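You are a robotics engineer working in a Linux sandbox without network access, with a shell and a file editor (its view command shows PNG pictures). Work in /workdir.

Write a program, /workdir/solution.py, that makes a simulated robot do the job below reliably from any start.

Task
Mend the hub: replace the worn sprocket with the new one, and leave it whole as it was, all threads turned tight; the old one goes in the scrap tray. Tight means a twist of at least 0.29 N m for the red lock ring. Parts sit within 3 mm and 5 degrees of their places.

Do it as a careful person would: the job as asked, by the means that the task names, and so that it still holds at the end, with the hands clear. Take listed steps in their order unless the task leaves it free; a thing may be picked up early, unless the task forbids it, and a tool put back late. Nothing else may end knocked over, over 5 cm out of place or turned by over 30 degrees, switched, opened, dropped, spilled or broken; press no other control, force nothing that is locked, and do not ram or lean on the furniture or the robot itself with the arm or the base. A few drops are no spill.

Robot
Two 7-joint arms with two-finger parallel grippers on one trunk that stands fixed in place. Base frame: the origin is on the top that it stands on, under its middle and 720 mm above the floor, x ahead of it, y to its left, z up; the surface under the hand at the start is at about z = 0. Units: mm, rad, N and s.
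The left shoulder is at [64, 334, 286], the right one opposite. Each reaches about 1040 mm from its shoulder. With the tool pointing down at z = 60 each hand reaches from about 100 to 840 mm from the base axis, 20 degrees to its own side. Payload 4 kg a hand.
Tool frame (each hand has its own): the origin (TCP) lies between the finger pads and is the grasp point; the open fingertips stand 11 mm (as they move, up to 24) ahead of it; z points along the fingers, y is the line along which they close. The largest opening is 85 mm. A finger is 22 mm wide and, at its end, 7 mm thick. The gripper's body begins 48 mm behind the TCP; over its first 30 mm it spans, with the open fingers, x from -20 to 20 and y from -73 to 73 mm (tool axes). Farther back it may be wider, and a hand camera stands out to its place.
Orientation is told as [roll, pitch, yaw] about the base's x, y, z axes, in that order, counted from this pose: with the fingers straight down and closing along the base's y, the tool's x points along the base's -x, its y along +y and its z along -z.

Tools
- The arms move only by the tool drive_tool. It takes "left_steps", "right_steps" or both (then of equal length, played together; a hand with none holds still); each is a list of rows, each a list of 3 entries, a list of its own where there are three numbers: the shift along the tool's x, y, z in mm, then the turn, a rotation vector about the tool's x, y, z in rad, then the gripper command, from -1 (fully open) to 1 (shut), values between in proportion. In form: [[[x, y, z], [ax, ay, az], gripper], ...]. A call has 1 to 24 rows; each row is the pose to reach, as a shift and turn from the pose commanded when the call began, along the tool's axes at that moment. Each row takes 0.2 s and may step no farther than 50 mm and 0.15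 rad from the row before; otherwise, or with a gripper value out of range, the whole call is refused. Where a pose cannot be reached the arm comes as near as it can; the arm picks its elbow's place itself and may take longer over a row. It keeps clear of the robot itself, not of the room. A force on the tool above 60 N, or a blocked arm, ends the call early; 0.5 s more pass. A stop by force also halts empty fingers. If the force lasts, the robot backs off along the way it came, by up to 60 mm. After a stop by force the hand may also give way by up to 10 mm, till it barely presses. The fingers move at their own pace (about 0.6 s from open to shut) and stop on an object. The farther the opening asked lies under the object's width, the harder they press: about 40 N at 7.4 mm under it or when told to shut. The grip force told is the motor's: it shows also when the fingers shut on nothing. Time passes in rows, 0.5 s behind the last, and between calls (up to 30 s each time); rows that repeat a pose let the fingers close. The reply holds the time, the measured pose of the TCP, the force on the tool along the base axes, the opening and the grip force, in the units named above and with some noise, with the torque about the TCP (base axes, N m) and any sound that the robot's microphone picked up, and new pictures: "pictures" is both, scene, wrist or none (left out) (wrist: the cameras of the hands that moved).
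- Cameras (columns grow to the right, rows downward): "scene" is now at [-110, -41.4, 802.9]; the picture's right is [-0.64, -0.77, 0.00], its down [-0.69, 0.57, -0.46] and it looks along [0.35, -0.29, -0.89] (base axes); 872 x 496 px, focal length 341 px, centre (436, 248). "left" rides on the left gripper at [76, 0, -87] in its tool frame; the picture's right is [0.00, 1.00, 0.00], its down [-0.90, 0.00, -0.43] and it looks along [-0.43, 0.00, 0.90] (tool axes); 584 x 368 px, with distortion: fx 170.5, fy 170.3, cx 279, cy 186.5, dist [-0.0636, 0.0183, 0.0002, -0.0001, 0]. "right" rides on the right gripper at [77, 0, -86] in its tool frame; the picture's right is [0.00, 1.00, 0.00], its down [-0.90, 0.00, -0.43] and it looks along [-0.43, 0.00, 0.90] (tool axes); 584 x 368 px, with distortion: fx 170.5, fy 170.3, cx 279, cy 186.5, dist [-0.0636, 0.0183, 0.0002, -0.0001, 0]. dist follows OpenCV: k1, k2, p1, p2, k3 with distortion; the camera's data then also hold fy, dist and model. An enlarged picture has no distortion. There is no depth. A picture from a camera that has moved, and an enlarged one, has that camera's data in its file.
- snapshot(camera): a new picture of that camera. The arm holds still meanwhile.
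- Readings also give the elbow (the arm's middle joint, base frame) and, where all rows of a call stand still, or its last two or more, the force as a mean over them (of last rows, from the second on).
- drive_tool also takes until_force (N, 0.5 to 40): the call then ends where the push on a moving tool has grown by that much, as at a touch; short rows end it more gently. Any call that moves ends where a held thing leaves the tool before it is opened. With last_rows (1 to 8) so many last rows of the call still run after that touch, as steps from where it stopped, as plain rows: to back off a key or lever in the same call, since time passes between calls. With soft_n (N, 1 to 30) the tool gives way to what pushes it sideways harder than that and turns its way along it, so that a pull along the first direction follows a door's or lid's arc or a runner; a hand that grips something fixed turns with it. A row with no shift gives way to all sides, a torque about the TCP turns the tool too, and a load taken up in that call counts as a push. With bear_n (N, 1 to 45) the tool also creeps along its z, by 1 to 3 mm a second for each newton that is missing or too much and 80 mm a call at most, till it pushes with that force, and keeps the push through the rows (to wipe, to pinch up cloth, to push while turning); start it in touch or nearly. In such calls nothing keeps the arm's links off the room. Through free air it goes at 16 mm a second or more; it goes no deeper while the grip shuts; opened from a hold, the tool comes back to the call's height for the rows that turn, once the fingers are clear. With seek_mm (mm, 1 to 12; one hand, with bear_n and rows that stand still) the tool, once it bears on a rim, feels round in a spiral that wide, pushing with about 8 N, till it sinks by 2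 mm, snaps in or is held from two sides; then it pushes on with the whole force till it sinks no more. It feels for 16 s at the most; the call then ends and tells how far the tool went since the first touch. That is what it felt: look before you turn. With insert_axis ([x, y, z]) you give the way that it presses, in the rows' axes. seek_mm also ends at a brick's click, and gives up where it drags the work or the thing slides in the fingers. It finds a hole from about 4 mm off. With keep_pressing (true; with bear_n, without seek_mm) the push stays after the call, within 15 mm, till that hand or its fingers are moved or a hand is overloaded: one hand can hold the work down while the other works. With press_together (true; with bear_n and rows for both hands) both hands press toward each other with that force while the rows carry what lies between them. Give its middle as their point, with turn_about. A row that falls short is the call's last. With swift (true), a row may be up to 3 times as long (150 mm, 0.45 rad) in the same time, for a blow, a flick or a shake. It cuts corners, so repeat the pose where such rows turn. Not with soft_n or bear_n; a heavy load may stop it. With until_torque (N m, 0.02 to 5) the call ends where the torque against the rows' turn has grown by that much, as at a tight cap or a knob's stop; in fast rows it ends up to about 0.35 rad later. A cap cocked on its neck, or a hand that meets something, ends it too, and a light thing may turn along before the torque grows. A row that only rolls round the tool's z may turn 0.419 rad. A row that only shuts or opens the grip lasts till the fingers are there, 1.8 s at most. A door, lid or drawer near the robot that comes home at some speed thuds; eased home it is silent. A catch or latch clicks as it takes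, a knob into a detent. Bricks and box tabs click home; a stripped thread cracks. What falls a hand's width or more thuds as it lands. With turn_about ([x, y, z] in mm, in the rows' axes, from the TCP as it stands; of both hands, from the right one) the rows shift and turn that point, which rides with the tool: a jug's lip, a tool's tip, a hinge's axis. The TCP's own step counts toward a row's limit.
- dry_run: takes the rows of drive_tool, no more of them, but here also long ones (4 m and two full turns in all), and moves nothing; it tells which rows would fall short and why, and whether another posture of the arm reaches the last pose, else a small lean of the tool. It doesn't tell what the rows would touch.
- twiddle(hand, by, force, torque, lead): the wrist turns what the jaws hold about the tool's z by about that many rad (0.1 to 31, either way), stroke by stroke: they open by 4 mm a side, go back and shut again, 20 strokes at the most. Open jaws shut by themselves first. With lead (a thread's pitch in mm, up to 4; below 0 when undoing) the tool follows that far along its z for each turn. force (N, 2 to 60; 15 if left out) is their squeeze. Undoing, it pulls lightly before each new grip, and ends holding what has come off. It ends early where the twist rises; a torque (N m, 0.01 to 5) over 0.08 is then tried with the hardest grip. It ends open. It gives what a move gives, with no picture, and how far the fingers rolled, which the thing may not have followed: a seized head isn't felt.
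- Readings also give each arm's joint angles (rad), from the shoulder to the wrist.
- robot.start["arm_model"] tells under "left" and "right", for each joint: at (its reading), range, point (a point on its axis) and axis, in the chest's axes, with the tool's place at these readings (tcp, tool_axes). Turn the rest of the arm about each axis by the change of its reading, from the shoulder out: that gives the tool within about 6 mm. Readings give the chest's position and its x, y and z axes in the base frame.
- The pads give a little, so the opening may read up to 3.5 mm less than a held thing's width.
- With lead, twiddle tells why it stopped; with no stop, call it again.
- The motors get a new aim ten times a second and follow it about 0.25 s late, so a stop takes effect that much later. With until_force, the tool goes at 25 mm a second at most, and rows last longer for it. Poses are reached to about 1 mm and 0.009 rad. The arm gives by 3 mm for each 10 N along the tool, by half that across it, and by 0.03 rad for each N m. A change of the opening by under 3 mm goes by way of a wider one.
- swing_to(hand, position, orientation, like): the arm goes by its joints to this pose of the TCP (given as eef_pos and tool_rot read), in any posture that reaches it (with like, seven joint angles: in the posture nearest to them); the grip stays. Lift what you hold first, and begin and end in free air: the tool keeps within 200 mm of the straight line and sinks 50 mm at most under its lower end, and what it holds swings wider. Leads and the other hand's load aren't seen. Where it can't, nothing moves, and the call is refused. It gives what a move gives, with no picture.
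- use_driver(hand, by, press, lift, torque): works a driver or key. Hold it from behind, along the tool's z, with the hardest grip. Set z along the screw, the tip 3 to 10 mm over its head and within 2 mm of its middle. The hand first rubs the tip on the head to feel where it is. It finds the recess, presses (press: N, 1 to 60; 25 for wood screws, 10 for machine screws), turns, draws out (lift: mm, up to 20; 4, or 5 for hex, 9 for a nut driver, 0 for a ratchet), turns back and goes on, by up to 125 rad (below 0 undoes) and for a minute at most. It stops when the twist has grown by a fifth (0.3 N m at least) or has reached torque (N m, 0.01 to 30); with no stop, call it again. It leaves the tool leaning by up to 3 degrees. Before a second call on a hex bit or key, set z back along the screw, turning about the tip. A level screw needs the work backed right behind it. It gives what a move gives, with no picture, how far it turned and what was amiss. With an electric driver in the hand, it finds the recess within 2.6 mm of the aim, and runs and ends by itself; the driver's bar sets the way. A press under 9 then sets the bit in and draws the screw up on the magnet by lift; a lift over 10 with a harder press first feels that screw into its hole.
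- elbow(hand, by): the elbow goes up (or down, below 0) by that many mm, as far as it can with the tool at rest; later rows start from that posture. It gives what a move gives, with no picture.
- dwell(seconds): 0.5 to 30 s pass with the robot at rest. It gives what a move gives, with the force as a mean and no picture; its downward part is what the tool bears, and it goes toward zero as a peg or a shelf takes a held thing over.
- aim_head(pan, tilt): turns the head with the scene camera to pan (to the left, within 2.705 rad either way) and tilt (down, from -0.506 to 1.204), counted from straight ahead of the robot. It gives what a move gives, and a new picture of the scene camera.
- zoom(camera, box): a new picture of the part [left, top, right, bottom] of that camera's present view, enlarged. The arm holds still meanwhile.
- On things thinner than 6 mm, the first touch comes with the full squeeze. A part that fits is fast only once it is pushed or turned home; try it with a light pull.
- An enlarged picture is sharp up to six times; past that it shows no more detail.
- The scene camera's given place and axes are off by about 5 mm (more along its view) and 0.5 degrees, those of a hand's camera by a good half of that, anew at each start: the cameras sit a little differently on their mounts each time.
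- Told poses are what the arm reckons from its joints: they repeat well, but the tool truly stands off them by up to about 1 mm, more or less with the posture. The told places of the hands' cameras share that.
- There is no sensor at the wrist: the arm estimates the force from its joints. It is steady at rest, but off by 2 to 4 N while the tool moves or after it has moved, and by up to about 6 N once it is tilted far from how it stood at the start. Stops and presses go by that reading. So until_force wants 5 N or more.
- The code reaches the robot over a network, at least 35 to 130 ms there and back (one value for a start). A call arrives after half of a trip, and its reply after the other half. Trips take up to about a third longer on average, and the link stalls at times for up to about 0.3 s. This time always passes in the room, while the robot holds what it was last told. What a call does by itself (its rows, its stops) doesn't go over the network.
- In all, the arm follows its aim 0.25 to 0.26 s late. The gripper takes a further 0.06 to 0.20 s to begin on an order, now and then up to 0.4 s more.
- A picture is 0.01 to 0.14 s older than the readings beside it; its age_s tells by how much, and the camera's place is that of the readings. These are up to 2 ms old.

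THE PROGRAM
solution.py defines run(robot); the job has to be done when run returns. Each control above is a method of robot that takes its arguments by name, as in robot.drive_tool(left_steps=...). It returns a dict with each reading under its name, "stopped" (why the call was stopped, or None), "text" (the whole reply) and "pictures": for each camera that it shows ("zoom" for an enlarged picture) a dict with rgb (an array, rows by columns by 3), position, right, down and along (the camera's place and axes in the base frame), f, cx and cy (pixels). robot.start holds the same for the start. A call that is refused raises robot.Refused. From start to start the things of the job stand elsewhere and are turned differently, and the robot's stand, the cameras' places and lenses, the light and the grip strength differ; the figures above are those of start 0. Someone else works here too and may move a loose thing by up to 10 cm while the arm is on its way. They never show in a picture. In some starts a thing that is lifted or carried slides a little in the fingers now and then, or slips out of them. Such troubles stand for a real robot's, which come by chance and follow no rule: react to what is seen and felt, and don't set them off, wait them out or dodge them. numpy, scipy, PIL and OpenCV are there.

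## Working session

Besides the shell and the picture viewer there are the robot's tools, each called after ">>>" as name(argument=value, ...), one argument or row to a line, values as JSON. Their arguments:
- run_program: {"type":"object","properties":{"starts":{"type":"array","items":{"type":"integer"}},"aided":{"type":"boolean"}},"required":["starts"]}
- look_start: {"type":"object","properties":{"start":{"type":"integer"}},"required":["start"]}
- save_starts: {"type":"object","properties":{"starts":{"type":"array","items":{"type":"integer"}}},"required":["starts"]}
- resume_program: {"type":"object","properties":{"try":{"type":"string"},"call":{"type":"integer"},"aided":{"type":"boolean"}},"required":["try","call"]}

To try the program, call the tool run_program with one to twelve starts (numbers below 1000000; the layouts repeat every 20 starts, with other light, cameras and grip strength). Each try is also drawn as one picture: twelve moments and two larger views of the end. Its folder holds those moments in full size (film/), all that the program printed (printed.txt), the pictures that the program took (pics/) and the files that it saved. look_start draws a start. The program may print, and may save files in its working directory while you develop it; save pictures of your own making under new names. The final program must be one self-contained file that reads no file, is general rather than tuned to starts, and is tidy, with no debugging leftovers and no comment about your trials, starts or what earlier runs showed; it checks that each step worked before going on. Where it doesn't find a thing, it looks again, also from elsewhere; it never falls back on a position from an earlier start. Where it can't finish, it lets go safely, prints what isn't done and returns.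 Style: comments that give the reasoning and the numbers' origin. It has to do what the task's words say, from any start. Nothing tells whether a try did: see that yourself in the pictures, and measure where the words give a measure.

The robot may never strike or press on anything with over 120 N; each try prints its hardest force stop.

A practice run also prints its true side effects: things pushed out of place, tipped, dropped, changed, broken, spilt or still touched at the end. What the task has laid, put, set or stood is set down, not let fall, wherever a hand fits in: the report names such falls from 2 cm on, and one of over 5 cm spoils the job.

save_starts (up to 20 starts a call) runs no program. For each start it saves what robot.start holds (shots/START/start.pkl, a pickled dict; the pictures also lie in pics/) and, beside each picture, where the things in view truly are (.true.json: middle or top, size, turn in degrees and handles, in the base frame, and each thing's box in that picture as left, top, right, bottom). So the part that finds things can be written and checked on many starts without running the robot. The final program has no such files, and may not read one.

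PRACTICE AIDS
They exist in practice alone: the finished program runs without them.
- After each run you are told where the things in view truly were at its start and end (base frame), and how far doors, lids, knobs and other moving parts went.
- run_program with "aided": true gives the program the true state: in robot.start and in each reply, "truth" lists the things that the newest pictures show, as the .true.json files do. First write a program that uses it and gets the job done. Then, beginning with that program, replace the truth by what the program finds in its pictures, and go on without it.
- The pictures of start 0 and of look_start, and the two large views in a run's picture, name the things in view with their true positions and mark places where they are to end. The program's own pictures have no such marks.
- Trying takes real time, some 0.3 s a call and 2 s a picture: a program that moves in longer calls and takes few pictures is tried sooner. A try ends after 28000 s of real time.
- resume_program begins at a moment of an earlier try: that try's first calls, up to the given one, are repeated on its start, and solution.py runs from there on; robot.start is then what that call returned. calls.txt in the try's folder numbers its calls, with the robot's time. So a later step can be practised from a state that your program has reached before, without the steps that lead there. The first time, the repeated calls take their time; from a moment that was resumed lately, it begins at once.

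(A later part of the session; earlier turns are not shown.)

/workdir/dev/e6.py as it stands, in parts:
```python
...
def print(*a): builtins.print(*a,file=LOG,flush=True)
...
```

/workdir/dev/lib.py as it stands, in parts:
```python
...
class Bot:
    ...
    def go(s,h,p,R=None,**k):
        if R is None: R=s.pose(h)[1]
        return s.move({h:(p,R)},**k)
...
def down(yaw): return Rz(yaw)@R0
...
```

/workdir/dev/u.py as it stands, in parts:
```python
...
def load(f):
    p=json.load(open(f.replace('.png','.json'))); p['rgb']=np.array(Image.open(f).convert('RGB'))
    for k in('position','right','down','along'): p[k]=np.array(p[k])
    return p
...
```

>>> run_program(
  starts=[30,31,32,33,34,35,36,37,38,39],
  aided=true,
)

```text
start 30: the program ran to its end; ended at 2 s after 4 calls; force stops 0; side effects: none; picture: runs/011_start30/film.png
truly, at the start (base frame, mm): new sprocket middle [801.0, 177.0, 21.0], turned 148.0 degrees; black chain guard middle [550.0, 140.0, 67.0], turned -180.0 degrees; red lock ring middle [550.0, 140.0, 79.0], turned -180.0 degrees; worn sprocket middle [550.0, 140.0, 60.0], turned -180.0 degrees; scrap tray top [320.0, 110.0, 4.0], turned -180.0 degrees; scrap tray middle [320.0, 110.0, 13.0], turned -180.0 degrees; leaflet middle [677.0, -246.0, 133.0], turned 161.0 degrees
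truly, at the end (base frame, mm): new sprocket middle [801.0, 177.0, 21.0], turned 148.0 degrees; black chain guard middle [550.0, 140.0, 67.0], turned -180.0 degrees; red lock ring middle [550.0, 140.0, 79.0], turned -180.0 degrees; worn sprocket middle [550.0, 140.0, 60.0], turned -180.0 degrees; scrap tray top [320.0, 110.0, 4.0], turned -180.0 degrees

start 31: the program ran to its end; ended at 2 s after 4 calls; force stops 0; side effects: none; picture: runs/011_start31/film.png
truly, at the start (base frame, mm): new sprocket middle [773.0, 43.0, 21.0], turned -151.0 degrees; black chain guard middle [600.0, 90.0, 67.0], turned -180.0 degrees; red lock ring middle [600.0, 90.0, 79.0], turned -180.0 degrees; worn sprocket middle [600.0, 90.0, 60.0], turned -180.0 degrees; scrap tray top [370.0, 60.0, 4.0], turned -180.0 degrees; leaflet middle [556.0, -303.0, 133.0], turned -172.0 degrees; scrap tray middle [370.0, 60.0, 13.0], turned -180.0 degrees
truly, at the end (base frame, mm): new sprocket middle [773.0, 43.0, 21.0], turned -151.0 degrees; black chain guard middle [600.0, 90.0, 67.0], turned -180.0 degrees; red lock ring middle [600.0, 90.0, 79.0], turned -180.0 degrees; worn sprocket middle [600.0, 90.0, 60.0], turned -180.0 degrees; scrap tray top [370.0, 60.0, 4.0], turned -180.0 degrees

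start 32: the program ran to its end; ended at 3 s after 4 calls; force stops 0; side effects: none; picture: runs/011_start32/film.png
truly, at the start (base frame, mm): new sprocket middle [162.0, 81.0, 21.0], turned -104.0 degrees; black chain guard middle [210.0, -150.0, 67.0], turned -90.0 degrees; red lock ring middle [210.0, -150.0, 79.0], turned -90.0 degrees; worn sprocket middle [210.0, -150.0, 60.0], turned -90.0 degrees; scrap tray top [240.0, -380.0, 4.0], turned -90.0 degrees; leaflet middle [532.0, -246.0, 133.0], turned -97.0 degrees; scrap tray middle [240.0, -380.0, 13.0], turned -90.0 degrees
truly, at the end (base frame, mm): new sprocket middle [162.0, 81.0, 21.0], turned -104.0 degrees; black chain guard middle [210.0, -150.0, 67.0], turned -90.0 degrees; red lock ring middle [210.0, -150.0, 79.0], turned -90.0 degrees; worn sprocket middle [210.0, -150.0, 60.0], turned -90.0 degrees; scrap tray top [240.0, -380.0, 4.0], turned -90.0 degrees

start 33: the program ran to its end; ended at 2 s after 4 calls; force stops 0; side effects: none; picture: runs/011_start33/film.png
truly, at the start (base frame, mm): new sprocket middle [778.0, 76.0, 21.0], turned -152.0 degrees; black chain guard middle [550.0, 140.0, 67.0], turned 180.0 degrees; red lock ring middle [550.0, 140.0, 79.0], turned 180.0 degrees; worn sprocket middle [550.0, 140.0, 60.0], turned 180.0 degrees; scrap tray top [320.0, 110.0, 4.0], turned 180.0 degrees; scrap tray middle [320.0, 110.0, 13.0], turned 180.0 degrees; leaflet middle [650.0, -186.0, 133.0], turned 176.0 degrees
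truly, at the end (base frame, mm): new sprocket middle [778.0, 76.0, 21.0], turned -152.0 degrees; black chain guard middle [550.0, 140.0, 67.0], turned 180.0 degrees; red lock ring middle [550.0, 140.0, 79.0], turned 180.0 degrees; worn sprocket middle [550.0, 140.0, 60.0], turned 180.0 degrees; scrap tray top [320.0, 110.0, 4.0], turned 180.0 degrees

start 34: the program ran to its end; ended at 2 s after 4 calls; force stops 0; side effects: none; picture: runs/011_start34/film.png
truly, at the start (base frame, mm): new sprocket middle [324.0, 98.0, 21.0], turned -64.0 degrees; black chain guard middle [260.0, -100.0, 67.0], turned -90.0 degrees; red lock ring middle [260.0, -100.0, 79.0], turned -90.0 degrees; worn sprocket middle [260.0, -100.0, 60.0], turned -90.0 degrees; scrap tray top [290.0, -330.0, 4.0], turned -90.0 degrees; leaflet middle [596.0, -155.0, 133.0], turned -102.0 degrees; sprocket rest middle [324.0, 98.0, 10.0], turned -64.0 degrees; scrap tray middle [290.0, -330.0, 13.0], turned -90.0 degrees
truly, at the end (base frame, mm): new sprocket middle [324.0, 98.0, 21.0], turned -64.0 degrees; black chain guard middle [260.0, -100.0, 67.0], turned -90.0 degrees; red lock ring middle [260.0, -100.0, 79.0], turned -90.0 degrees; worn sprocket middle [260.0, -100.0, 60.0], turned -90.0 degrees; scrap tray top [290.0, -330.0, 4.0], turned -90.0 degrees

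start 35: the program ran to its end; ended at 3 s after 4 calls; force stops 0; side effects: none; picture: runs/011_start35/film.png
truly, at the start (base frame, mm): new sprocket middle [332.0, 159.0, 21.0], turned -77.0 degrees; black chain guard middle [260.0, -100.0, 67.0], turned -90.0 degrees; red lock ring middle [260.0, -100.0, 79.0], turned -90.0 degrees; worn sprocket middle [260.0, -100.0, 60.0], turned -90.0 degrees; scrap tray top [290.0, -330.0, 4.0], turned -90.0 degrees; leaflet middle [599.0, -163.0, 133.0], turned -85.0 degrees; scrap tray middle [290.0, -330.0, 13.0], turned -90.0 degrees; sprocket rest middle [332.0, 159.0, 10.0], turned -77.0 degrees
truly, at the end (base frame, mm): new sprocket middle [332.0, 159.0, 21.0], turned -77.0 degrees; black chain guard middle [260.0, -100.0, 67.0], turned -90.0 degrees; red lock ring middle [260.0, -100.0, 79.0], turned -90.0 degrees; worn sprocket middle [260.0, -100.0, 60.0], turned -90.0 degrees; scrap tray top [290.0, -330.0, 4.0], turned -90.0 degrees

start 36: the program ran to its end; ended at 2 s after 4 calls; force stops 0; side effects: none; picture: runs/011_start36/film.png
truly, at the start (base frame, mm): new sprocket middle [802.0, -28.0, 21.0], turned 164.0 degrees; black chain guard middle [600.0, 90.0, 67.0], turned 180.0 degrees; red lock ring middle [600.0, 90.0, 79.0], turned 180.0 degrees; worn sprocket middle [600.0, 90.0, 60.0], turned 180.0 degrees; scrap tray top [370.0, 60.0, 4.0], turned 180.0 degrees; leaflet middle [704.0, -285.0, 133.0], turned 173.0 degrees; scrap tray middle [370.0, 60.0, 13.0], turned 180.0 degrees
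truly, at the end (base frame, mm): new sprocket middle [802.0, -28.0, 21.0], turned 164.0 degrees; black chain guard middle [600.0, 90.0, 67.0], turned 180.0 degrees; red lock ring middle [600.0, 90.0, 79.0], turned 180.0 degrees; worn sprocket middle [600.0, 90.0, 60.0], turned 180.0 degrees; scrap tray top [370.0, 60.0, 4.0], turned 180.0 degrees

start 37: the program ran to its end; ended at 2 s after 4 calls; force stops 0; side effects: none; picture: runs/011_start37/film.png
truly, at the start (base frame, mm): new sprocket middle [744.0, 194.0, 21.0], turned -148.0 degrees; black chain guard middle [600.0, 140.0, 67.0], turned 180.0 degrees; red lock ring middle [600.0, 140.0, 79.0], turned 180.0 degrees; worn sprocket middle [600.0, 140.0, 60.0], turned 180.0 degrees; scrap tray top [370.0, 110.0, 4.0], turned 180.0 degrees; leaflet middle [711.0, -111.0, 133.0], turned -176.0 degrees; scrap tray middle [370.0, 110.0, 13.0], turned 180.0 degrees
truly, at the end (base frame, mm): new sprocket middle [744.0, 194.0, 21.0], turned -148.0 degrees; black chain guard middle [600.0, 140.0, 67.0], turned 180.0 degrees; red lock ring middle [600.0, 140.0, 79.0], turned 180.0 degrees; worn sprocket middle [600.0, 140.0, 60.0], turned 180.0 degrees; scrap tray top [370.0, 110.0, 4.0], turned 180.0 degrees

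start 38: the program ran to its end; ended at 2 s after 4 calls; force stops 0; side effects: none; picture: runs/011_start38/film.png
truly, at the start (base frame, mm): new sprocket middle [147.0, 125.0, 21.0], turned -103.0 degrees; black chain guard middle [210.0, -50.0, 67.0], turned -90.0 degrees; red lock ring middle [210.0, -50.0, 79.0], turned -90.0 degrees; worn sprocket middle [210.0, -50.0, 60.0], turned -90.0 degrees; scrap tray top [240.0, -280.0, 4.0], turned -90.0 degrees; leaflet middle [546.0, -120.0, 133.0], turned -104.0 degrees; scrap tray middle [240.0, -280.0, 13.0], turned -90.0 degrees
truly, at the end (base frame, mm): new sprocket middle [147.0, 125.0, 21.0], turned -103.0 degrees; black chain guard middle [210.0, -50.0, 67.0], turned -90.0 degrees; red lock ring middle [210.0, -50.0, 79.0], turned -90.0 degrees; worn sprocket middle [210.0, -50.0, 60.0], turned -90.0 degrees; scrap tray top [240.0, -280.0, 4.0], turned -90.0 degrees

start 39: the program ran to its end; ended at 3 s after 4 calls; force stops 0; side effects: none; picture: runs/011_start39/film.png
truly, at the start (base frame, mm): new sprocket middle [340.0, 144.0, 21.0], turned -56.0 degrees; black chain guard middle [260.0, -100.0, 67.0], turned -90.0 degrees; red lock ring middle [260.0, -100.0, 79.0], turned -90.0 degrees; worn sprocket middle [260.0, -100.0, 60.0], turned -90.0 degrees; scrap tray top [290.0, -330.0, 4.0], turned -90.0 degrees; leaflet middle [601.0, -212.0, 133.0], turned -94.0 degrees; sprocket rest middle [340.0, 144.0, 10.0], turned -56.0 degrees; scrap tray middle [290.0, -330.0, 13.0], turned -90.0 degrees
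truly, at the end (base frame, mm): new sprocket middle [340.0, 144.0, 21.0], turned -56.0 degrees; black chain guard middle [260.0, -100.0, 67.0], turned -90.0 degrees; red lock ring middle [260.0, -100.0, 79.0], turned -90.0 degrees; worn sprocket middle [260.0, -100.0, 60.0], turned -90.0 degrees; scrap tray top [290.0, -330.0, 4.0], turned -90.0 degrees
```

```bash
cd /workdir/dev; mkdir -p src; cat > src/p1.py <<'EOF'
"""Mend the hub: ring off, guard off, worn sprocket to the tray, new sprocket on, guard on, ring tight.

The head camera finds the parts and the free room; the hand cameras measure each part just before it is
gripped, while it is held and after it is let go. Units are mm, rad, N and N m. A pose is a 4 x 4 matrix
in the base frame, and the bench top is z = 0.
"""
import itertools
import math

import cv2
import numpy as np
from scipy import ndimage
from scipy.optimize import least_squares
from scipy.spatial.transform import Rotation


class Trouble(Exception):
    """A step did not work, for the reason given."""


# ---------------------------------------------------------------------------------------------- geometry

UP = np.array([0.0, 0.0, 1.0])
SIXTH = math.pi / 3


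def turn(vector):
    return Rotation.from_rotvec(vector).as_matrix()


def pose(position=(0, 0, 0), axes=np.eye(3)):
    matrix = np.eye(4)
    matrix[:3, :3], matrix[:3, 3] = axes, position
    return matrix


def level(xy, z, yaw=0.0):
    return pose((xy[0], xy[1], z), turn(yaw * UP))


def nudge(six):
    """The pose that shifts by the first three numbers and turns by the rotation vector of the last three."""
    return pose(six[:3], turn(six[3:]))


def raised(matrix, by):
    return pose(by * UP) @ matrix


def apply(matrix, points):
    return points @ matrix[:3, :3].T + matrix[:3, 3]


def inverse(matrix):
    return np.linalg.inv(matrix)


def yaw_of(matrix):
    return math.atan2(matrix[1, 0], matrix[0, 0])


def tilt_of(matrix):
    return math.acos(min(1.0, abs(matrix[2, 2])))


def wrap(angle, period=2 * math.pi):
    return (angle + period / 2) % period - period / 2


def apart(a, b):
    """The distance between two poses, seen from above."""
    return float(np.linalg.norm(a[:2, 3] - b[:2, 3]))


def around(count, start=0.0):
    """Horizontal unit vectors, evenly spread."""
    angles = start + np.arange(count) * 2 * math.pi / count
    return np.column_stack([np.cos(angles), np.sin(angles), np.zeros(count)])


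# ------------------------------------------------------------------------------------------------- parts

class Part:
    """A flat part as the cameras see it: the origin is the middle of its top face.

    Each circle is (middle, radius, height of its wall); a radius above 0 is a hole, one below 0 a rim.
    """

    def __init__(self, name, radius, height, circles, face, period=0.0):
        self.name, self.radius, self.height, self.period = name, radius, height, period
        self.face = face                                    # points on the top face, for its colour
        points, normals, walls, bends = [], [], [], []
        for middle, r, wall in circles:
            out = around(max(12, int(min(abs(r), 40) * 3.5)))
            points.append(np.asarray(middle) + abs(r) * out)
            normals.append(-np.sign(r) * out)               # away from the material
            walls.append(np.full(len(out), wall))
            bends.append(np.full(len(out), max(1 / r, 0.0)))
        self.points, self.normals = np.vstack(points), np.vstack(normals)
        self.walls, self.bends = np.concatenate(walls), np.concatenate(bends)

    def outline(self, eye):
        """The points and normals where the part stands against its background, seen from eye (part frame).

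        That is the upper edge of a wall that faces away and the lower edge of one that faces the eye;
        in a narrow hole the lower edge may be hidden by the near side.
        """
        ray = eye - self.points
        slant = ray[:, :2] * (self.walls / (ray[:, 2] + self.walls))[:, None]
        facing = (slant * self.normals[:, :2]).sum(1)
        seen = (facing <= 0) | ((slant ** 2).sum(1) * self.bends < 1.6 * facing)
        points = self.points - np.outer(np.where(facing > 0, self.walls, 0.0), UP)
        return points[seen], self.normals[seen]


def plate(name, radius, height, sheet, hole_circle, hole, rim):
    """Six big holes (the first on the x axis), six pin holes between them, and the 40 mm bore."""
    circles = [((0, 0, 0), 20.0, height)] + ([((0, 0, 0), -radius, sheet)] if rim else [])
    circles += [(hole_circle * out, hole, sheet) for out in around(6)]
    circles += [(31.0 * out, 4.2, height) for out in around(6, SIXTH / 2)]
    face = np.vstack([28 * around(6), 45 * around(6, SIXTH / 2), 60 * around(6, SIXTH / 2)])
    part = Part(name, radius, height, circles, face, SIXTH)
    part.hole_circle, part.hole = hole_circle, hole
    return part


# Sizes as measured on the parts. A sprocket's teeth make no circle, so only its holes are fitted.
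GUARD = plate("chain guard", 82.0, 9.0, 3.0, 56.0, 12.3, rim=True)
WORN = plate("worn sprocket", 73.5, 4.0, 4.0, 51.6, 10.65, rim=False)
NEW = plate("new sprocket", 73.5, 4.0, 4.0, 51.6, 10.65, rim=False)
RING = Part("lock ring", 28.0, 16.0, [((0, 0, 0), -27.6, 16.0), ((0, 0, 0), 17.5, 16.0)], 22.5 * around(12))
AXLE = Part("axle", 16.5, 0.0, [((0, 0, 0), -16.5, 0.0)], 8 * around(6))
EOF
cat > src/p2.py <<'EOF'


# ------------------------------------------------------------------------------------------------ vision

class View:
    """A picture with its camera; mount corrects the camera's told pose, in the camera's own axes."""

    def __init__(self, picture, mount=np.eye(4)):
        axes = np.column_stack([picture[key] for key in ("right", "down", "along")])
        self.told = pose(picture["position"], Rotation.from_matrix(axes).as_matrix())
        self.pose = self.told @ mount
        self.focal = np.array([picture["f"], picture.get("fy") or picture["f"]])
        self.centre = np.array([picture["cx"], picture["cy"]])
        self.radial = picture["dist"][:2] if picture.get("dist") is not None else (0.0, 0.0)
        self.size = np.array(picture["rgb"].shape[1::-1])
        self.rgb = cv2.GaussianBlur(np.asarray(picture["rgb"], np.float32), (0, 0), 0.7)
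        # In logarithms an edge is as strong in shadow as in light; the offset keeps dark grain down.
        self.log = np.log(self.rgb + 25)

    def pixels(self, local):
        """Pixel places of points given in the camera's axes; what lies behind it falls outside."""
        flat = local[..., :2] / np.maximum(local[..., 2:], 1.0)
        r2 = np.minimum((flat ** 2).sum(-1, keepdims=True), 4.0)
        spots = flat * (1 + r2 * (self.radial[0] + r2 * self.radial[1])) * self.focal + self.centre
        return np.where(local[..., 2:] > 1.0, spots, -1.0)

    def project(self, points):
        return self.pixels(apply(inverse(self.pose), points))

    def inside(self, spots):
        return ((spots > 2) & (spots < self.size - 2)).all(-1)

    def sample(self, image, spots):
        spots = np.clip(spots, -2, 2000).astype(np.float32) - 0.5
        return cv2.remap(image, spots, None, cv2.INTER_LINEAR, borderMode=cv2.BORDER_REPLICATE)

    def colour(self, part, at):
        """The middle colour of a part's top face."""
        return np.median(self.sample(self.rgb, self.project(apply(at, part.face))[None])[0], axis=0)


def grid(middle, half, step, z):
    """Points of a square on the level z; the first index runs along x, the second along y."""
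    ticks = np.arange(-half, half + step / 2, step)
    x, y = np.meshgrid(middle[0] + ticks, middle[1] + ticks, indexing="ij")
    return np.stack([x, y, np.full_like(x, z)], -1)


def search(view, part, middle, half, z, step, count=1):
    """The likeliest level poses of a part with its top at z, within half of middle.

    The picture is laid flat on that level, and the directions of its edges are matched with the part's.
    Angles are doubled, so it does not matter which side of an edge is the brighter.
    """
    reach = int(part.radius / step) + 2
    points = grid(middle, half + reach * step, step, z)
    spots = view.project(points)
    flat = cv2.GaussianBlur(view.sample(view.log, spots), (0, 0), 0.7)
    gx, gy = np.gradient(flat, axis=(0, 1))
    field = ((gx + 1j * gy) ** 2).sum(-1) / ((gx ** 2 + gy ** 2).sum(-1) + 0.03 ** 2) * view.inside(spots)
    yaws = np.arange(12) * part.period / 12 if part.period else [0.0]
    scores = []
    for yaw in yaws:
        cells = np.rint(part.points @ turn(yaw * UP).T / step).astype(int)[:, :2] + reach
        kernel = np.zeros((2 * reach + 1,) * 2, np.complex64)
        np.add.at(kernel, tuple(cells.T), ((part.normals @ [1, 1j, 0]) * np.exp(1j * yaw)) ** 2 / len(cells))
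        scores.append(sum(cv2.filter2D(np.float32(half_of(field)), -1, np.float32(half_of(kernel)))
                          for half_of in (np.real, np.imag)))
    scores = np.array(scores)[:, reach:-reach, reach:-reach]
    best, points = scores.max(0), points[reach:-reach, reach:-reach]
    peaks = np.argwhere(best == ndimage.maximum_filter(best, reach))
    peaks = sorted(map(tuple, peaks), key=lambda cell: -best[cell])[:count]
    return [level(points[cell], z, yaws[scores[:, cell[0], cell[1]].argmax()]) for cell in peaks]


def find_edges(view, part, at, reach):
    """Looks across the expected outline, reach px either way, for the strongest edge.

    Gives the outline's points (part frame), the edges' pixels, the normals there, and a weight each.
    """
    points, normals = part.outline(apply(inverse(at), view.pose[:3, 3]))
    spots = view.project(apply(at, points))
    along = view.project(apply(at, points + 0.5 * np.cross(UP, normals))) - spots
    across = along[:, ::-1] * [1, -1] / np.maximum(np.linalg.norm(along, axis=1, keepdims=True), 1e-9)
    offsets = np.arange(-reach - 1, reach + 1.25, 0.5)
    profile = view.sample(view.log, spots[:, None] + offsets[:, None] * across[:, None])
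    slope = np.linalg.norm(profile[:, 2:] - profile[:, :-2], axis=-1)
    crest = (slope[:, 1:-1] >= slope[:, 2:]) & (slope[:, 1:-1] > slope[:, :-2])
    merit = crest * np.minimum(slope[:, 1:-1], 0.3) * np.exp(-(offsets[2:-2] / reach) ** 2)
    rows, k = np.arange(len(points)), merit.argmax(1) + 1
    before, peak, after = slope[rows, k - 1], slope[rows, k], slope[rows, k + 1]
    offset = offsets[k + 1] + 0.25 * np.clip((before - after) / (before - 2 * peak + after - 1e-9), -1, 1)
    # A slope of 0.03 a pixel is the grain of the picture; from 0.08 on it is a plain edge.
    weight = np.clip((peak - 0.03) / 0.05, 0, 1) * (merit.max(1) > 0) * view.inside(spots)
    return points, spots + offset[:, None] * across, across, weight


def misfit(view, camera, at, edges):
    points, spots, across, weight = edges
    return ((view.pixels(apply(inverse(camera) @ at, points)) - spots) * across).sum(1) * weight


ALL, LEVEL, SLIDE, HEIGHT = (0, 1, 2, 3, 4, 5), (0, 1, 2, 5), (0, 1, 5), (2,)


def fit(view, part, at, free=ALL, doubt=4.0):
    """Refines a pose that is right within doubt mm; free lists the freedoms (of x, y, z and turns about them).

    Gives the pose and the share of the outline that lies on an edge of the picture.
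    """
    free = [i for i in free if i != 5 or part.period]
    spread = np.eye(6)[free] * [1, 1, 1, 0.02, 0.02, 0.02]
    px_per_mm = view.focal[0] / np.linalg.norm(at[:3, 3] - view.pose[:3, 3])
    for reach in np.ceil(np.geomspace(max(doubt * px_per_mm, 2), 1.99, 5)):
        edges = find_edges(view, part, at, reach)

        def errors(x):
            # The last terms hold still whatever the edges leave open.
            return np.r_[misfit(view, view.pose, at @ nudge(x @ spread), edges), 0.05 * x]

        at = at @ nudge(least_squares(errors, np.zeros(len(free)), loss="cauchy", f_scale=reach / 4,
                                      max_nfev=12).x @ spread)
    edges = find_edges(view, part, at, 3.0)
    on_edge = np.abs(misfit(view, view.pose, at, edges)) < 1.0 * edges[3]
    return at, float((edges[3] * on_edge).mean())
EOF
cat > t1.py <<'EOF'
import pickle,glob,time,json
exec(open('src/p1.py').read()+open('src/p2.py').read())
np.set_printoptions(precision=2,suppress=True,linewidth=180)
def S(i): return pickle.load(open(glob.glob(f'../runs/01[01]_start{i}/survey.pkl')[0],'rb'))
if __name__=='__main__':
  for i in range(20,40):
    s=S(i); T={t['name']:t for t in s['start']['truth'] if 'centre' in t}
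    v=View(s['survey']['pictures']['scene'])
    for part,n,z in((GUARD,'black chain guard',71),(NEW,'new sprocket',23)):
        t0=time.time(); c=search(v,part,(450,0),650,z,2.5,4); t1=time.time()-t0
        tc=level(T[n]['centre'],z,math.radians(T[n]['yaw']))
        o=[]
        for a in c:
            b,q=fit(v,part,a,SLIDE,3); o.append('%4d q%.2f'%(apart(b,tc),q))
        zv=View(s['zoom'][n]); a=search(zv,part,tc[:2,3],30,z,1.5)[0]; b,q=fit(zv,part,a,SLIDE,3)
        print(i,n[:5],o,'%.1f'%t1,'zoom',(b-tc)[:2,3],'%.1f'%math.degrees(wrap(yaw_of(b)-yaw_of(tc),SIXTH)),'%.2f'%q,zv.colour(part,b).round())
EOF
python t1.py
```

```text
20 black ['  11 q0.75', ' 180 q0.57', ' 556 q0.40', ' 332 q0.53'] 0.3 zoom [-4.85 10.63] 0.4 0.58 [44. 41. 35.]
20 new s ['  10 q1.00', ' 168 q0.60', '  42 q0.38', ' 443 q0.56'] 0.2 zoom [-5.23  9.42] 0.7 0.79 [111.  80.  18.]
21 black ['  10 q0.72', ' 181 q0.56', '  46 q0.46', ' 824 q0.14'] 0.2 zoom [5.57 8.26] -0.4 0.55 [50. 44. 39.]
21 new s ['  15 q0.91', '  42 q0.38', ' 147 q0.51', '  67 q0.34'] 0.2 zoom [ 9.52 10.48] 0.0 0.56 [152. 108.  28.]
22 black ['   9 q0.76', ' 241 q0.51', ' 313 q0.32', ' 398 q0.33'] 0.2 zoom [6.01 7.97] 0.1 0.37 [54. 53. 50.]
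22 new s ['  12 q0.99', ' 237 q0.44', '  56 q0.34', '  44 q0.33'] 0.2 zoom [ 6.02 11.25] -0.2 0.40 [126.  94.  26.]
23 black ['  11 q0.69', ' 151 q0.46', '  52 q0.27', ' 446 q0.37'] 0.3 zoom [11.37  3.14] 0.8 0.23 [54. 46. 40.]
23 new s ['  16 q0.96', '  67 q0.33', '  53 q0.30', ' 138 q0.39'] 0.2 zoom [15.29  4.71] 0.5 0.36 [140.  91.  18.]
24 black ['  10 q0.74', ' 157 q0.51', ' 375 q0.36', '  44 q0.32'] 0.2 zoom [6.47 8.63] 0.2 0.75 [51. 47. 45.]
24 new s ['  12 q1.00', ' 144 q0.56', '  43 q0.37', '  63 q0.32'] 0.2 zoom [7.96 9.21] -0.1 0.70 [131.  93.  23.]
25 black ['  14 q0.79', ' 195 q0.53', '  49 q0.33', '  46 q0.30'] 0.2 zoom [10.84  9.69] 0.2 0.34 [44. 42. 39.]
25 new s ['  19 q0.96', '  71 q0.29', '  38 q0.44', '  34 q0.40'] 0.2 zoom [12.51 14.28] 0.0 0.44 [136. 106.  29.]
26 black ['   5 q0.80', ' 217 q0.52', '  50 q0.49', ' 510 q0.38'] 0.2 zoom [1.06 5.15] 0.0 0.79 [52. 46. 42.]
26 new s ['   6 q0.95', '  48 q0.34', ' 221 q0.50', '  64 q0.39'] 0.2 zoom [0.26 5.97] 0.1 0.91 [149. 107.  29.]
27 black ['   1 q0.79', ' 177 q0.51', '  54 q0.42', '  62 q0.23'] 0.2 zoom [-1.22 -0.77] 0.1 0.72 [55. 51. 50.]
27 new s ['   0 q0.97', '  54 q0.32', '  52 q0.42', '  51 q0.30'] 0.2 zoom [-1.35 -0.59] 0.2 0.83 [153. 115.  35.]
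28 black ['   6 q0.75', ' 208 q0.53', ' 301 q0.44', ' 567 q0.40'] 0.2 zoom [-5.79 -2.67] -0.1 0.57 [44. 40. 34.]
28 new s ['   5 q1.00', ' 219 q0.51', ' 431 q0.53', '  56 q0.34'] 0.2 zoom [-6.04 -1.44] -0.5 0.56 [109.  78.  17.]
29 black ['   6 q0.77', ' 117 q0.45', ' 471 q0.39', ' 143 q0.26'] 0.3 zoom [ 1.12 -6.69] -0.1 0.73 [45. 40. 37.]
29 new s ['   6 q0.90', '  52 q0.29', '  47 q0.30', '  58 q0.30'] 0.2 zoom [ 1.54 -5.89] 0.5 0.72 [133.  95.  25.]
30 black ['   5 q0.74', ' 202 q0.54', '  61 q0.18', ' 651 q0.29'] 0.2 zoom [ 5.48 -2.14] -0.1 0.40 [50. 44. 39.]
30 new s ['   6 q0.98', '  57 q0.33', '  47 q0.49', '  50 q0.31'] 0.2 zoom [ 4.46 -2.28] -0.6 0.92 [151. 107.  28.]
31 black ['   9 q0.77', ' 121 q0.47', '  61 q0.41', '  53 q0.26'] 0.3 zoom [-7.72  5.27] 0.2 0.47 [45. 40. 36.]
31 new s ['   9 q0.94', '  46 q0.32', '  50 q0.31', '  40 q0.30'] 0.2 zoom [-8.61  6.95] 0.3 0.90 [133.  95.  25.]
32 black ['  11 q0.78', ' 228 q0.55', ' 288 q0.37', ' 519 q0.40'] 0.3 zoom [ 9.72 -5.5 ] 0.1 0.46 [54. 49. 44.]
32 new s ['   9 q0.99', ' 258 q0.54', '  54 q0.34', '  60 q0.35'] 0.3 zoom [ 8.94 -3.68] 0.1 0.48 [126.  89.  22.]
33 black ['  15 q0.79', ' 201 q0.50', '  73 q0.19', ' 269 q0.15'] 0.3 zoom [13.56  7.7 ] -0.1 0.76 [38. 36. 36.]
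33 new s ['  19 q0.96', '  72 q0.31', '  46 q0.35', '  50 q0.46'] 0.2 zoom [16.11  8.05] -0.4 0.76 [113.  87.  25.]
34 black ['   5 q0.76', ' 198 q0.56', ' 485 q0.38', ' 326 q0.41'] 0.3 zoom [4.26 3.83] 0.3 0.51 [55. 48. 45.]
34 new s ['   5 q1.00', ' 204 q0.56', '  53 q0.32', '  48 q0.36'] 0.2 zoom [3.53 2.62] 0.4 0.84 [139.  96.  23.]
35 black ['   7 q0.76', ' 259 q0.52', ' 269 q0.36', ' 518 q0.41'] 0.3 zoom [-4.55  5.93] 0.1 0.67 [61. 53. 46.]
35 new s ['   8 q1.00', ' 266 q0.49', '  44 q0.32', '  60 q0.33'] 0.3 zoom [-5.61  6.88] -0.2 0.76 [146.  96.  21.]
36 black ['  13 q0.75', ' 201 q0.55', '  64 q0.33', ' 275 q0.17'] 0.3 zoom [13.96  4.53] 0.5 0.54 [37. 33. 28.]
36 new s ['  20 q0.93', '  56 q0.29', ' 177 q0.43', '  61 q0.38'] 0.2 zoom [18.07  4.77] 0.5 0.66 [112.  80.  19.]
37 black ['  11 q0.73', ' 116 q0.54', ' 801 q0.27', ' 284 q0.19'] 0.3 zoom [4.85 9.83] -0.3 0.70 [45. 40. 37.]
37 new s ['  14 q0.83', '  67 q0.39', '  70 q0.28', '  39 q0.48'] 0.2 zoom [ 7.1  11.22] -0.9 0.65 [133.  95.  26.]
38 black ['   0 q0.76', ' 185 q0.52', '  55 q0.28', ' 449 q0.41'] 0.3 zoom [0.2  0.57] -0.3 0.33 [56. 48. 45.]
38 new s ['   3 q0.99', ' 192 q0.47', '  49 q0.31', '  54 q0.34'] 0.3 zoom [1.17 2.87] -0.8 0.44 [128.  87.  22.]
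39 black ['   6 q0.73', ' 240 q0.50', ' 529 q0.35', ' 241 q0.38'] 0.3 zoom [-5.89  1.41] -0.4 0.45 [53. 47. 39.]
39 new s ['   3 q1.00', ' 258 q0.55', '  51 q0.33', '  49 q0.33'] 0.2 zoom [-4.47  0.4 ] -0.3 0.87 [129.  87.  17.]
```

```bash
cd /workdir/dev; cat > t2.py <<'EOF'
from t1 import *
from PIL import Image
def load(f):
    p=json.load(open(f.replace('.png','.json'))); p['rgb']=np.array(Image.open(f).convert('RGB')); return p
def draw(v,part,at,s=2):
    im=cv2.resize(v.rgb.clip(0,255).astype(np.uint8),None,fx=s,fy=s,interpolation=cv2.INTER_CUBIC)
    e=find_edges(v,part,at,3.0); m=np.abs(misfit(v,v.pose,at,e))<e[3]
    for p,ok,w in zip(v.project(apply(at,e[0])),m,e[3]):
        cv2.circle(im,tuple(np.int32(p*s)),1,(0,255,0) if ok and w>.5 else (255,0,255),-1)
    return im
def mont(ims,cols,f='/tmp/a.png'):
    h=max(i.shape[0] for i in ims); w=max(i.shape[1] for i in ims)
    M=np.zeros((h*((len(ims)+cols-1)//cols),w*cols,3),np.uint8)
    for j,i in enumerate(ims): M[h*(j//cols):h*(j//cols)+i.shape[0],w*(j%cols):w*(j%cols)+i.shape[1]]=i
    im=Image.fromarray(M)
    if im.width>1800: im=im.resize((1800,im.height*1800//im.width),Image.LANCZOS)
    im.save(f)
def desc(b): return '%s yaw %.1f tilt %s'%(b[:3,3],math.degrees(wrap(yaw_of(b),SIXTH)),np.degrees(b[:2,2]))
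SEQ=[(GUARD,71),(GUARD,71),(GUARD,71),(GUARD,71),(GUARD,71),(GUARD,116),(GUARD,9),(WORN,62),(WORN,62),(WORN,115),(WORN,8),(AXLE,82),(AXLE,82),(NEW,23),(NEW,23),(NEW,115),(NEW,93),(NEW,62),(GUARD,9),(GUARD,9),(GUARD,116),(GUARD,103),(GUARD,71),(RING,16),(RING,16),(RING,118)]
if __name__=='__main__':
  import sys
  for st in sys.argv[1:]:
    fs=sorted(glob.glob(f'../runs/009_start{st}/pics/*zoom.png')); ims=[]
    for f,(part,z) in zip(fs,SEQ):
        v=View(load(f)); c=v.pose[:3,3]; ray=v.pose[:3,:3]@np.r_[(v.size/2-v.centre)/v.focal,1]; m=c+ray*(z-c[2])/ray[2]
        t0=time.time(); a=search(v,part,m,60,z,1.25)[0]; b,q=fit(v,part,a,ALL if part is not AXLE else SLIDE,4)
        print(f[-12:-9],part.name[:5],a[:2,3].round(),desc(b),'q %.2f'%q,v.colour(part,b).round(),'%.2f'%(time.time()-t0)); ims.append(draw(v,part,b,1))
    mont([ims[i] for i in (0,3,5,7,9,12,13,16,17,18,23,25)],3)
EOF
python t2.py 1
```

```text
006 chain [600. 142.] [601.17 141.28  74.86] yaw 0.3 tilt [ 0.27 -0.13] q 0.66 [97. 80. 72.] 0.10
009 chain [599. 137.] [598.23 136.3   74.41] yaw 0.2 tilt [0.26 0.29] q 0.72 [81. 60. 54.] 0.10
073 chain [596. 140.] [596.01 140.54  75.03] yaw 0.1 tilt [0.38 0.05] q 0.52 [67. 54. 47.] 0.10
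089 chain [601. 141.] [600.34 142.06  74.86] yaw 0.3 tilt [0.14 0.08] q 0.71 [64. 56. 49.] 0.10
096 chain [601. 140.] [600.03 142.67  75.22] yaw 0.2 tilt [0.22 0.32] q 0.61 [67. 59. 51.] 0.10
100 chain [600. 142.] [599.69 143.38 118.03] yaw 0.0 tilt [0.65 0.19] q 0.58 [64. 55. 49.] 0.11
112 chain [629. 357.] [629.17 357.44  12.72] yaw 19.9 tilt [0.02 0.1 ] q 0.75 [63. 55. 49.] 0.10
119 worn  [601. 141.] [600.28 142.13  68.57] yaw 0.8 tilt [ 0.06 -0.02] q 0.72 [117.  92.  66.] 0.08
126 worn  [601. 142.] [599.74 142.78  67.8 ] yaw 0.2 tilt [0.05 0.34] q 0.61 [115.  89.  64.] 0.08
131 worn  [600. 143.] [599.71 143.59 117.23] yaw -0.0 tilt [ 1.52 -0.7 ] q 0.73 [122.  96.  70.] 0.09
142 worn  [372. 110.] [371.85 110.61  14.17] yaw 0.5 tilt [0.13 0.17] q 0.75 [134. 103.  75.] 0.08
146 axle [600. 142.] [599.13 143.99  82.  ] yaw 0.0 tilt [0. 0.] q 0.30 [203. 183. 166.] 0.02
149 axle [603. 139.] [602.55 138.73  82.  ] yaw 0.0 tilt [0. 0.] q 0.35 [186. 163. 142.] 0.02
159 new s [789. 252.] [787.95 252.56  30.41] yaw 22.7 tilt [-0.67 -1.53] q 0.71 [165. 114.  30.] 0.09
166 new s [789. 253.] [787.51 252.82  28.71] yaw 22.3 tilt [-0.31  0.56] q 0.66 [161. 111.  28.] 0.09
170 new s [787. 253.] [786.73 252.52 119.62] yaw 21.7 tilt [-0.34 -0.11] q 0.54 [174. 121.  31.] 0.09
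178 new s [601. 142.] [600.24 142.38  97.19] yaw -0.1 tilt [-1.05  1.87] q 0.47 [156. 106.  26.] 0.09
186 new s [600. 143.] [599.85 142.88  68.9 ] yaw 0.4 tilt [-0.14  0.28] q 0.65 [176. 121.  32.] 0.09
195 chain [629. 358.] [629.31 357.43  12.76] yaw 19.9 tilt [-0.02  0.04] q 0.73 [69. 61. 54.] 0.09
201 chain [631. 355.] [629.23 357.74  13.1 ] yaw 20.3 tilt [-0.05  0.14] q 0.64 [66. 58. 51.] 0.10
206 chain [629. 356.] [628.17 357.87 118.26] yaw 19.7 tilt [-0.12  0.99] q 0.56 [73. 64. 56.] 0.10
214 chain [599. 142.] [599.83 142.93 105.46] yaw -0.1 tilt [ 0.95 -0.5 ] q 0.38 [74. 64. 56.] 0.10
222 chain [600. 141.] [600.62 142.06  74.82] yaw 0.3 tilt [0.03 0.02] q 0.74 [62. 54. 48.] 0.10
231 lock  [430. 313.] [431.29 311.56  18.83] yaw 0.1 tilt [ 3.77 -2.9 ] q 0.56 [252.  69.  59.] 0.03
237 lock  [429. 313.] [430.89 311.51  19.12] yaw 0.0 tilt [ 3.92 -0.88] q 0.39 [173.  31.  24.] 0.03
246 lock  [598. 137.] [596.76 139.64 120.88] yaw 0.1 tilt [-1.15  5.04] q 0.51 [115.  13.   6.] 0.03
```

View /tmp/a.png

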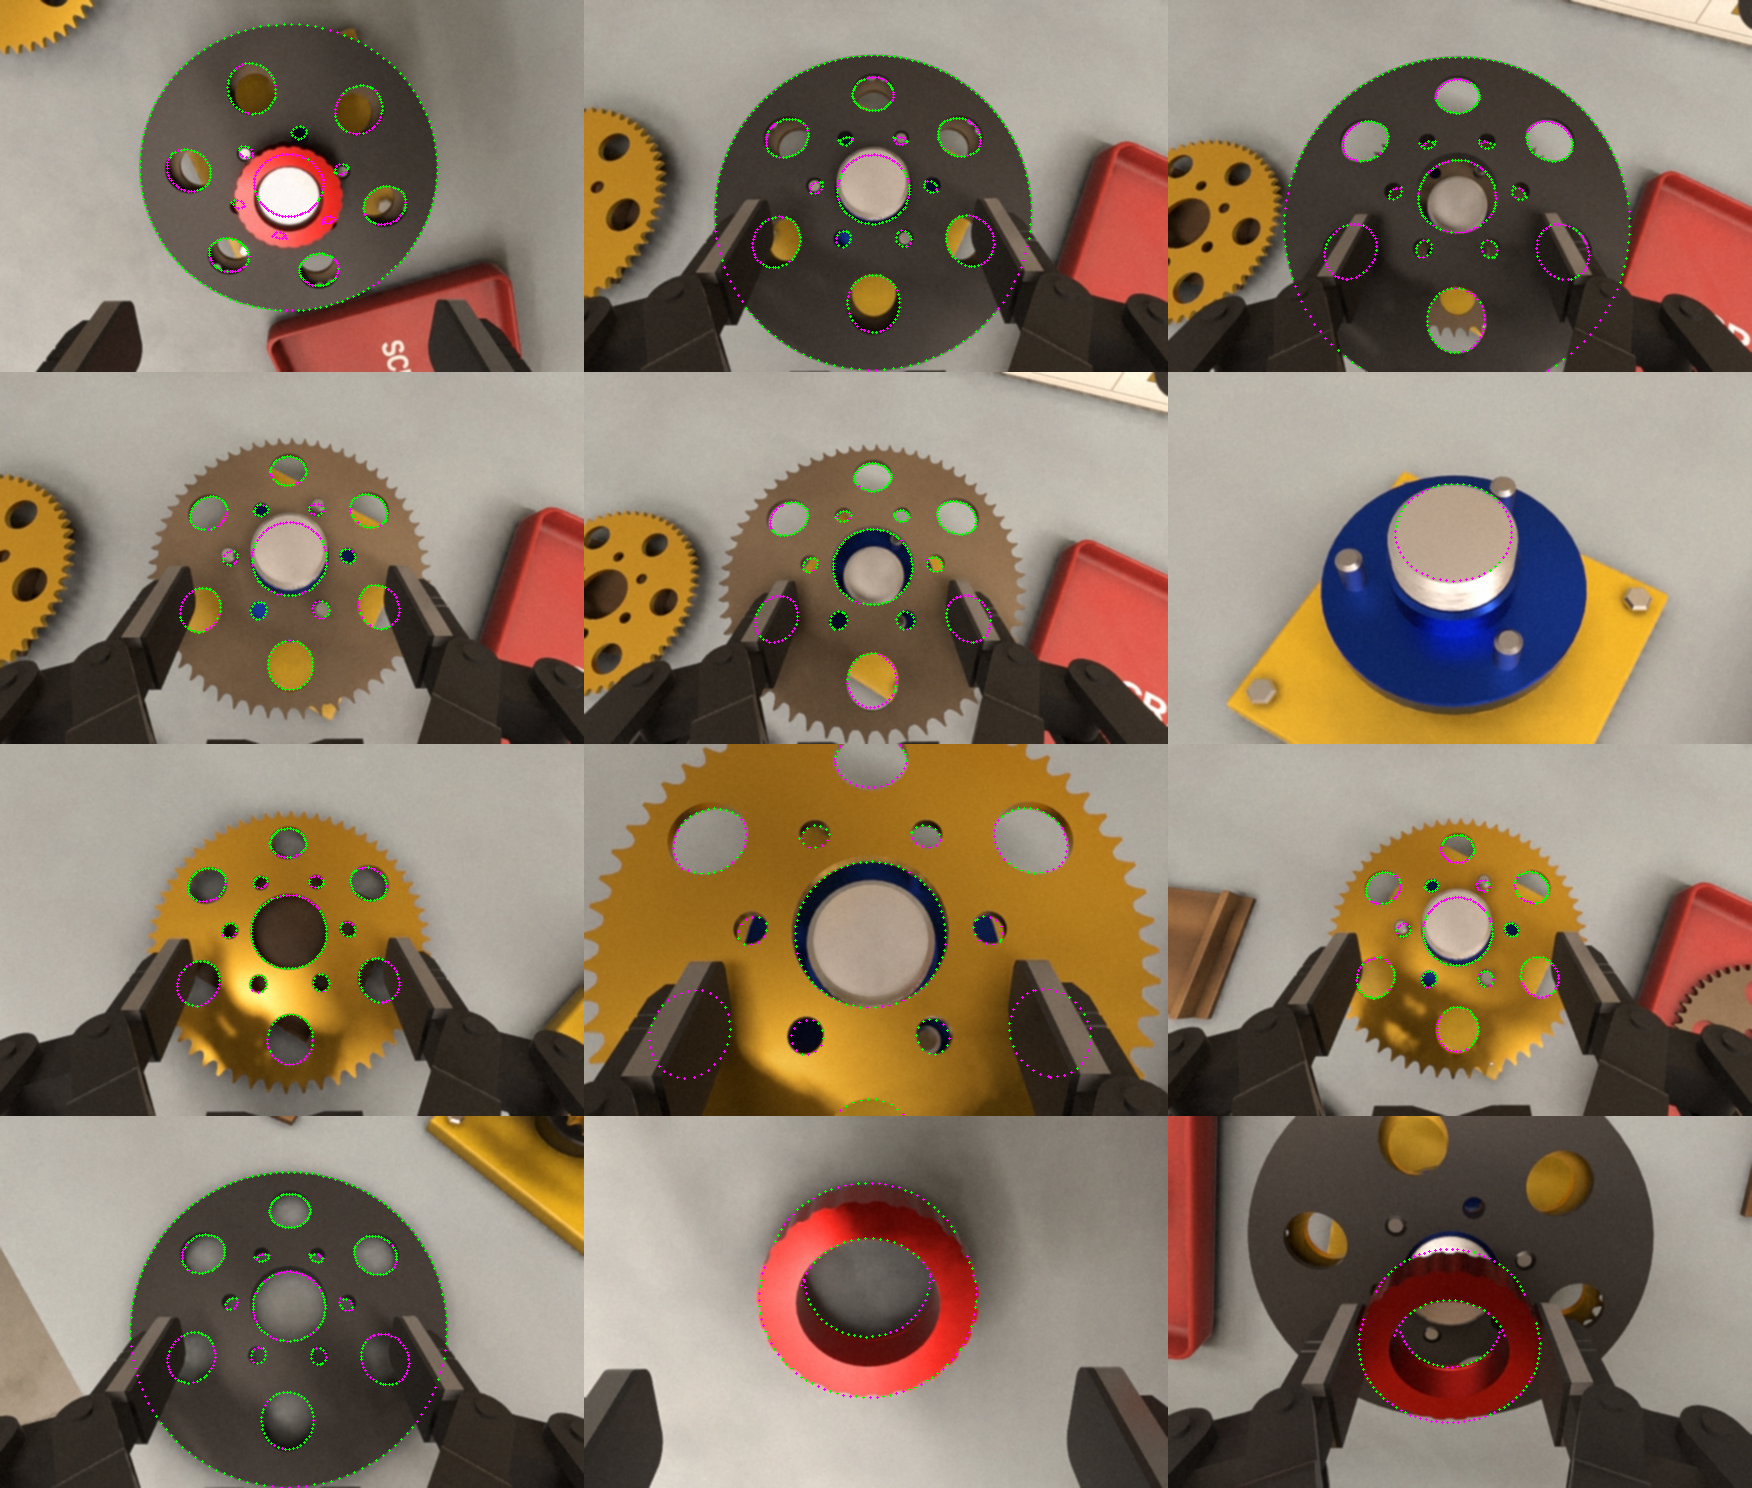

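```bash
cd /workdir/dev; cat > t3.py <<'EOF'
from t2 import *
names=['gR','gsheet','ghc','gh','gbore','gpc','gp','shc','sh','sbore','spc','sp','rout','rin']
d0=np.array([82,3,56,12.3,20,31,4.2,52.5,10.8,20,31,4.2,27.6,18])
def parts(d):
    D=dict(zip(names,d))
    def pl(R,h,sheet,hc,hr,bore,pc,p,rim):
        c=[((0,0,0),bore,h)]+([((0,0,0),-R,sheet)] if rim else [])+[(hc*o,hr,sheet) for o in around(6)]+[(pc*o,p,h) for o in around(6,SIXTH/2)]
        return c
    return {'g':pl(D['gR'],9,D['gsheet'],D['ghc'],D['gh'],D['gbore'],D['gpc'],D['gp'],1),'s':pl(0,4,4,D['shc'],D['sh'],D['sbore'],D['spc'],D['sp'],0),'r':[((0,0,0),-D['rout'],16),((0,0,0),D['rin'],16)]}
def mk(c):
    p=Part('x',80,4,c,None,SIXTH); return p
import types
def fixedpart(c,c0):
    P=[];N=[];W=[];B=[]
    for (m,r,w),(m0,r0,w0) in zip(c,c0):
        o=around(max(12,int(min(abs(r0),40)*3.5))); P.append(np.array(m)+abs(r)*o); W.append(np.full(len(o),w))
    return np.vstack(P),np.concatenate(W)
use={0:'g',1:'g',2:'g',3:'g',6:'g',18:'g',7:'s',10:'s',13:'s',17:'s',22:'g',23:'r'}
obs=[]
sts=[1,6,7,10,11]
for si,st in enumerate(sts):
    fs=sorted(glob.glob(f'../runs/009_start{st}/pics/*zoom.png'))
    for k,kind in use.items():
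        part,z=SEQ[k]; pic=load(fs[k]); v=View(pic); c=v.pose[:3,3]; ray=v.pose[:3,:3]@np.r_[(v.size/2-v.centre)/v.focal,1]; m=c+ray*(z-c[2])/ray[2]
        a=search(v,part,m,60,z,1.25)[0]; b,q=fit(v,part,a,LEVEL,4)
        obs.append(dict(si=si,k=k,kind=kind,v=v,z=z,at=b,x=np.array([b[0,3],b[1,3],yaw_of(b)])))
d=d0.copy(); M=np.zeros((len(sts),6))
for it in range(4):
    C=parts(d)
    for o in obs:
        p=mk(C[o['kind']]); v=o['v']
        if it: 
            v.pose=v.told@nudge(M[o['si']]); o['at']=level(o['x'][:2],o['z'],o['x'][2])
        e=find_edges(v,p,o['at'],3.0 if it<2 else 2.)
        idx=np.array([np.argmin(np.linalg.norm(p.points[:,:2]-q[:2],axis=1)) for q in e[0]]); o['e']=e; o['idx']=idx; o['low']=e[0][:,2]<-0.1
    def res(x):
        dd=x[:len(d)]; MM=x[len(d):len(d)+M.size].reshape(M.shape); X=x[len(d)+M.size:].reshape(-1,3)
        C2=parts(dd); PW={k:fixedpart(C2[k],C[k]) for k in C}; out=[]
        for o,xx in zip(obs,X):
            P,W=PW[o['kind']]; pts=P[o['idx']]-np.outer(W[o['idx']]*o['low'],UP)
            out.append(misfit(o['v'],o['v'].told@nudge(MM[o['si']]),level(xx[:2],o['z'],xx[2]),(pts,)+o['e'][1:]))
        return np.concatenate(out+[MM[:,:3].ravel()/3,MM[:,3:].ravel()/0.005,[(dd[0]-82)*1],X[:,2]*0])
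    r=least_squares(res,np.r_[d,M.ravel(),np.concatenate([o['x'] for o in obs])],loss='cauchy',f_scale=0.5,max_nfev=6,x_scale='jac')
    d=r.x[:len(d)]; M=r.x[len(d):len(d)+M.size].reshape(M.shape)
    for o,xx in zip(obs,r.x[len(d)+M.size:].reshape(-1,3)): o['x']=xx
    print({n:round(float(a),2) for n,a in zip(names,d)},np.median(abs(r.fun)))
print(np.c_[M[:,:3],np.degrees(M[:,3:])])
for si in range(len(sts)): print([tuple(o['x'][:2].round(1).tolist()) for o in obs if o['si']==si and o['k'] in (0,1,2,3,7,17,22)])
pickle.dump(dict(zip(sts,M)),open('mounts.pkl','wb'))
EOF
time python t3.py
```

```text
{'gR': 82.58, 'gsheet': 1.35, 'ghc': 56.34, 'gh': 12.4, 'gbore': 20.38, 'gpc': 31.28, 'gp': 4.31, 'shc': 53.03, 'sh': 11.18, 'sbore': 20.45, 'spc': 31.53, 'sp': 4.3, 'rout': 27.91, 'rin': 18.37} 0.38965368046714494
{'gR': 82.58, 'gsheet': 1.35, 'ghc': 56.34, 'gh': 12.4, 'gbore': 20.38, 'gpc': 31.28, 'gp': 4.31, 'shc': 53.03, 'sh': 11.18, 'sbore': 20.45, 'spc': 31.53, 'sp': 4.3, 'rout': 27.91, 'rin': 18.37} 0.378931179642703
{'gR': 82.58, 'gsheet': 1.35, 'ghc': 56.34, 'gh': 12.4, 'gbore': 20.38, 'gpc': 31.28, 'gp': 4.31, 'shc': 53.03, 'sh': 11.18, 'sbore': 20.45, 'spc': 31.53, 'sp': 4.3, 'rout': 27.91, 'rin': 18.37} 0.34449393302206377
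{'gR': 82.58, 'gsheet': 1.35, 'ghc': 56.34, 'gh': 12.4, 'gbore': 20.38, 'gpc': 31.28, 'gp': 4.31, 'shc': 53.03, 'sh': 11.18, 'sbore': 20.45, 'spc': 31.53, 'sp': 4.3, 'rout': 27.91, 'rin': 18.37} 0.34449393302206377
[[-0.01  0.26  2.52 -0.02 -0.   -0.  ]
 [-0.01  0.21  1.94 -0.01  0.   -0.01]
 [ 0.02 -0.03 -2.35 -0.    0.   -0.02]
 [ 0.02  0.29  2.4  -0.04  0.01 -0.03]
 [ 0.01  0.23  1.88 -0.02  0.   -0.01]]
[(599.7, 141.8), (599.5, 137.2), (597.0, 137.9), (600.8, 141.3), (601.1, 140.9), (600.7, 141.8), (601.0, 141.4)]
[(599.8, 139.0), (600.0, 141.9), (602.6, 139.6), (598.0, 140.6), (598.5, 140.6), (598.4, 140.7), (598.2, 141.1)]
[(499.5, 90.4), (500.1, 90.0), (499.6, 89.7), (500.3, 90.8), (500.3, 91.0), (500.1, 91.1), (499.9, 90.9)]
[(549.4, 141.8), (551.1, 138.1), (547.3, 137.2), (551.0, 142.3), (551.1, 142.6), (550.8, 142.1), (550.5, 142.4)]
[(598.4, 90.3), (601.0, 92.2), (601.3, 89.4), (598.5, 91.5), (598.5, 90.9), (598.1, 91.8), (598.4, 92.3)]
real	0m18.991s
user	0m20.711s
sys	0m0.942s
```

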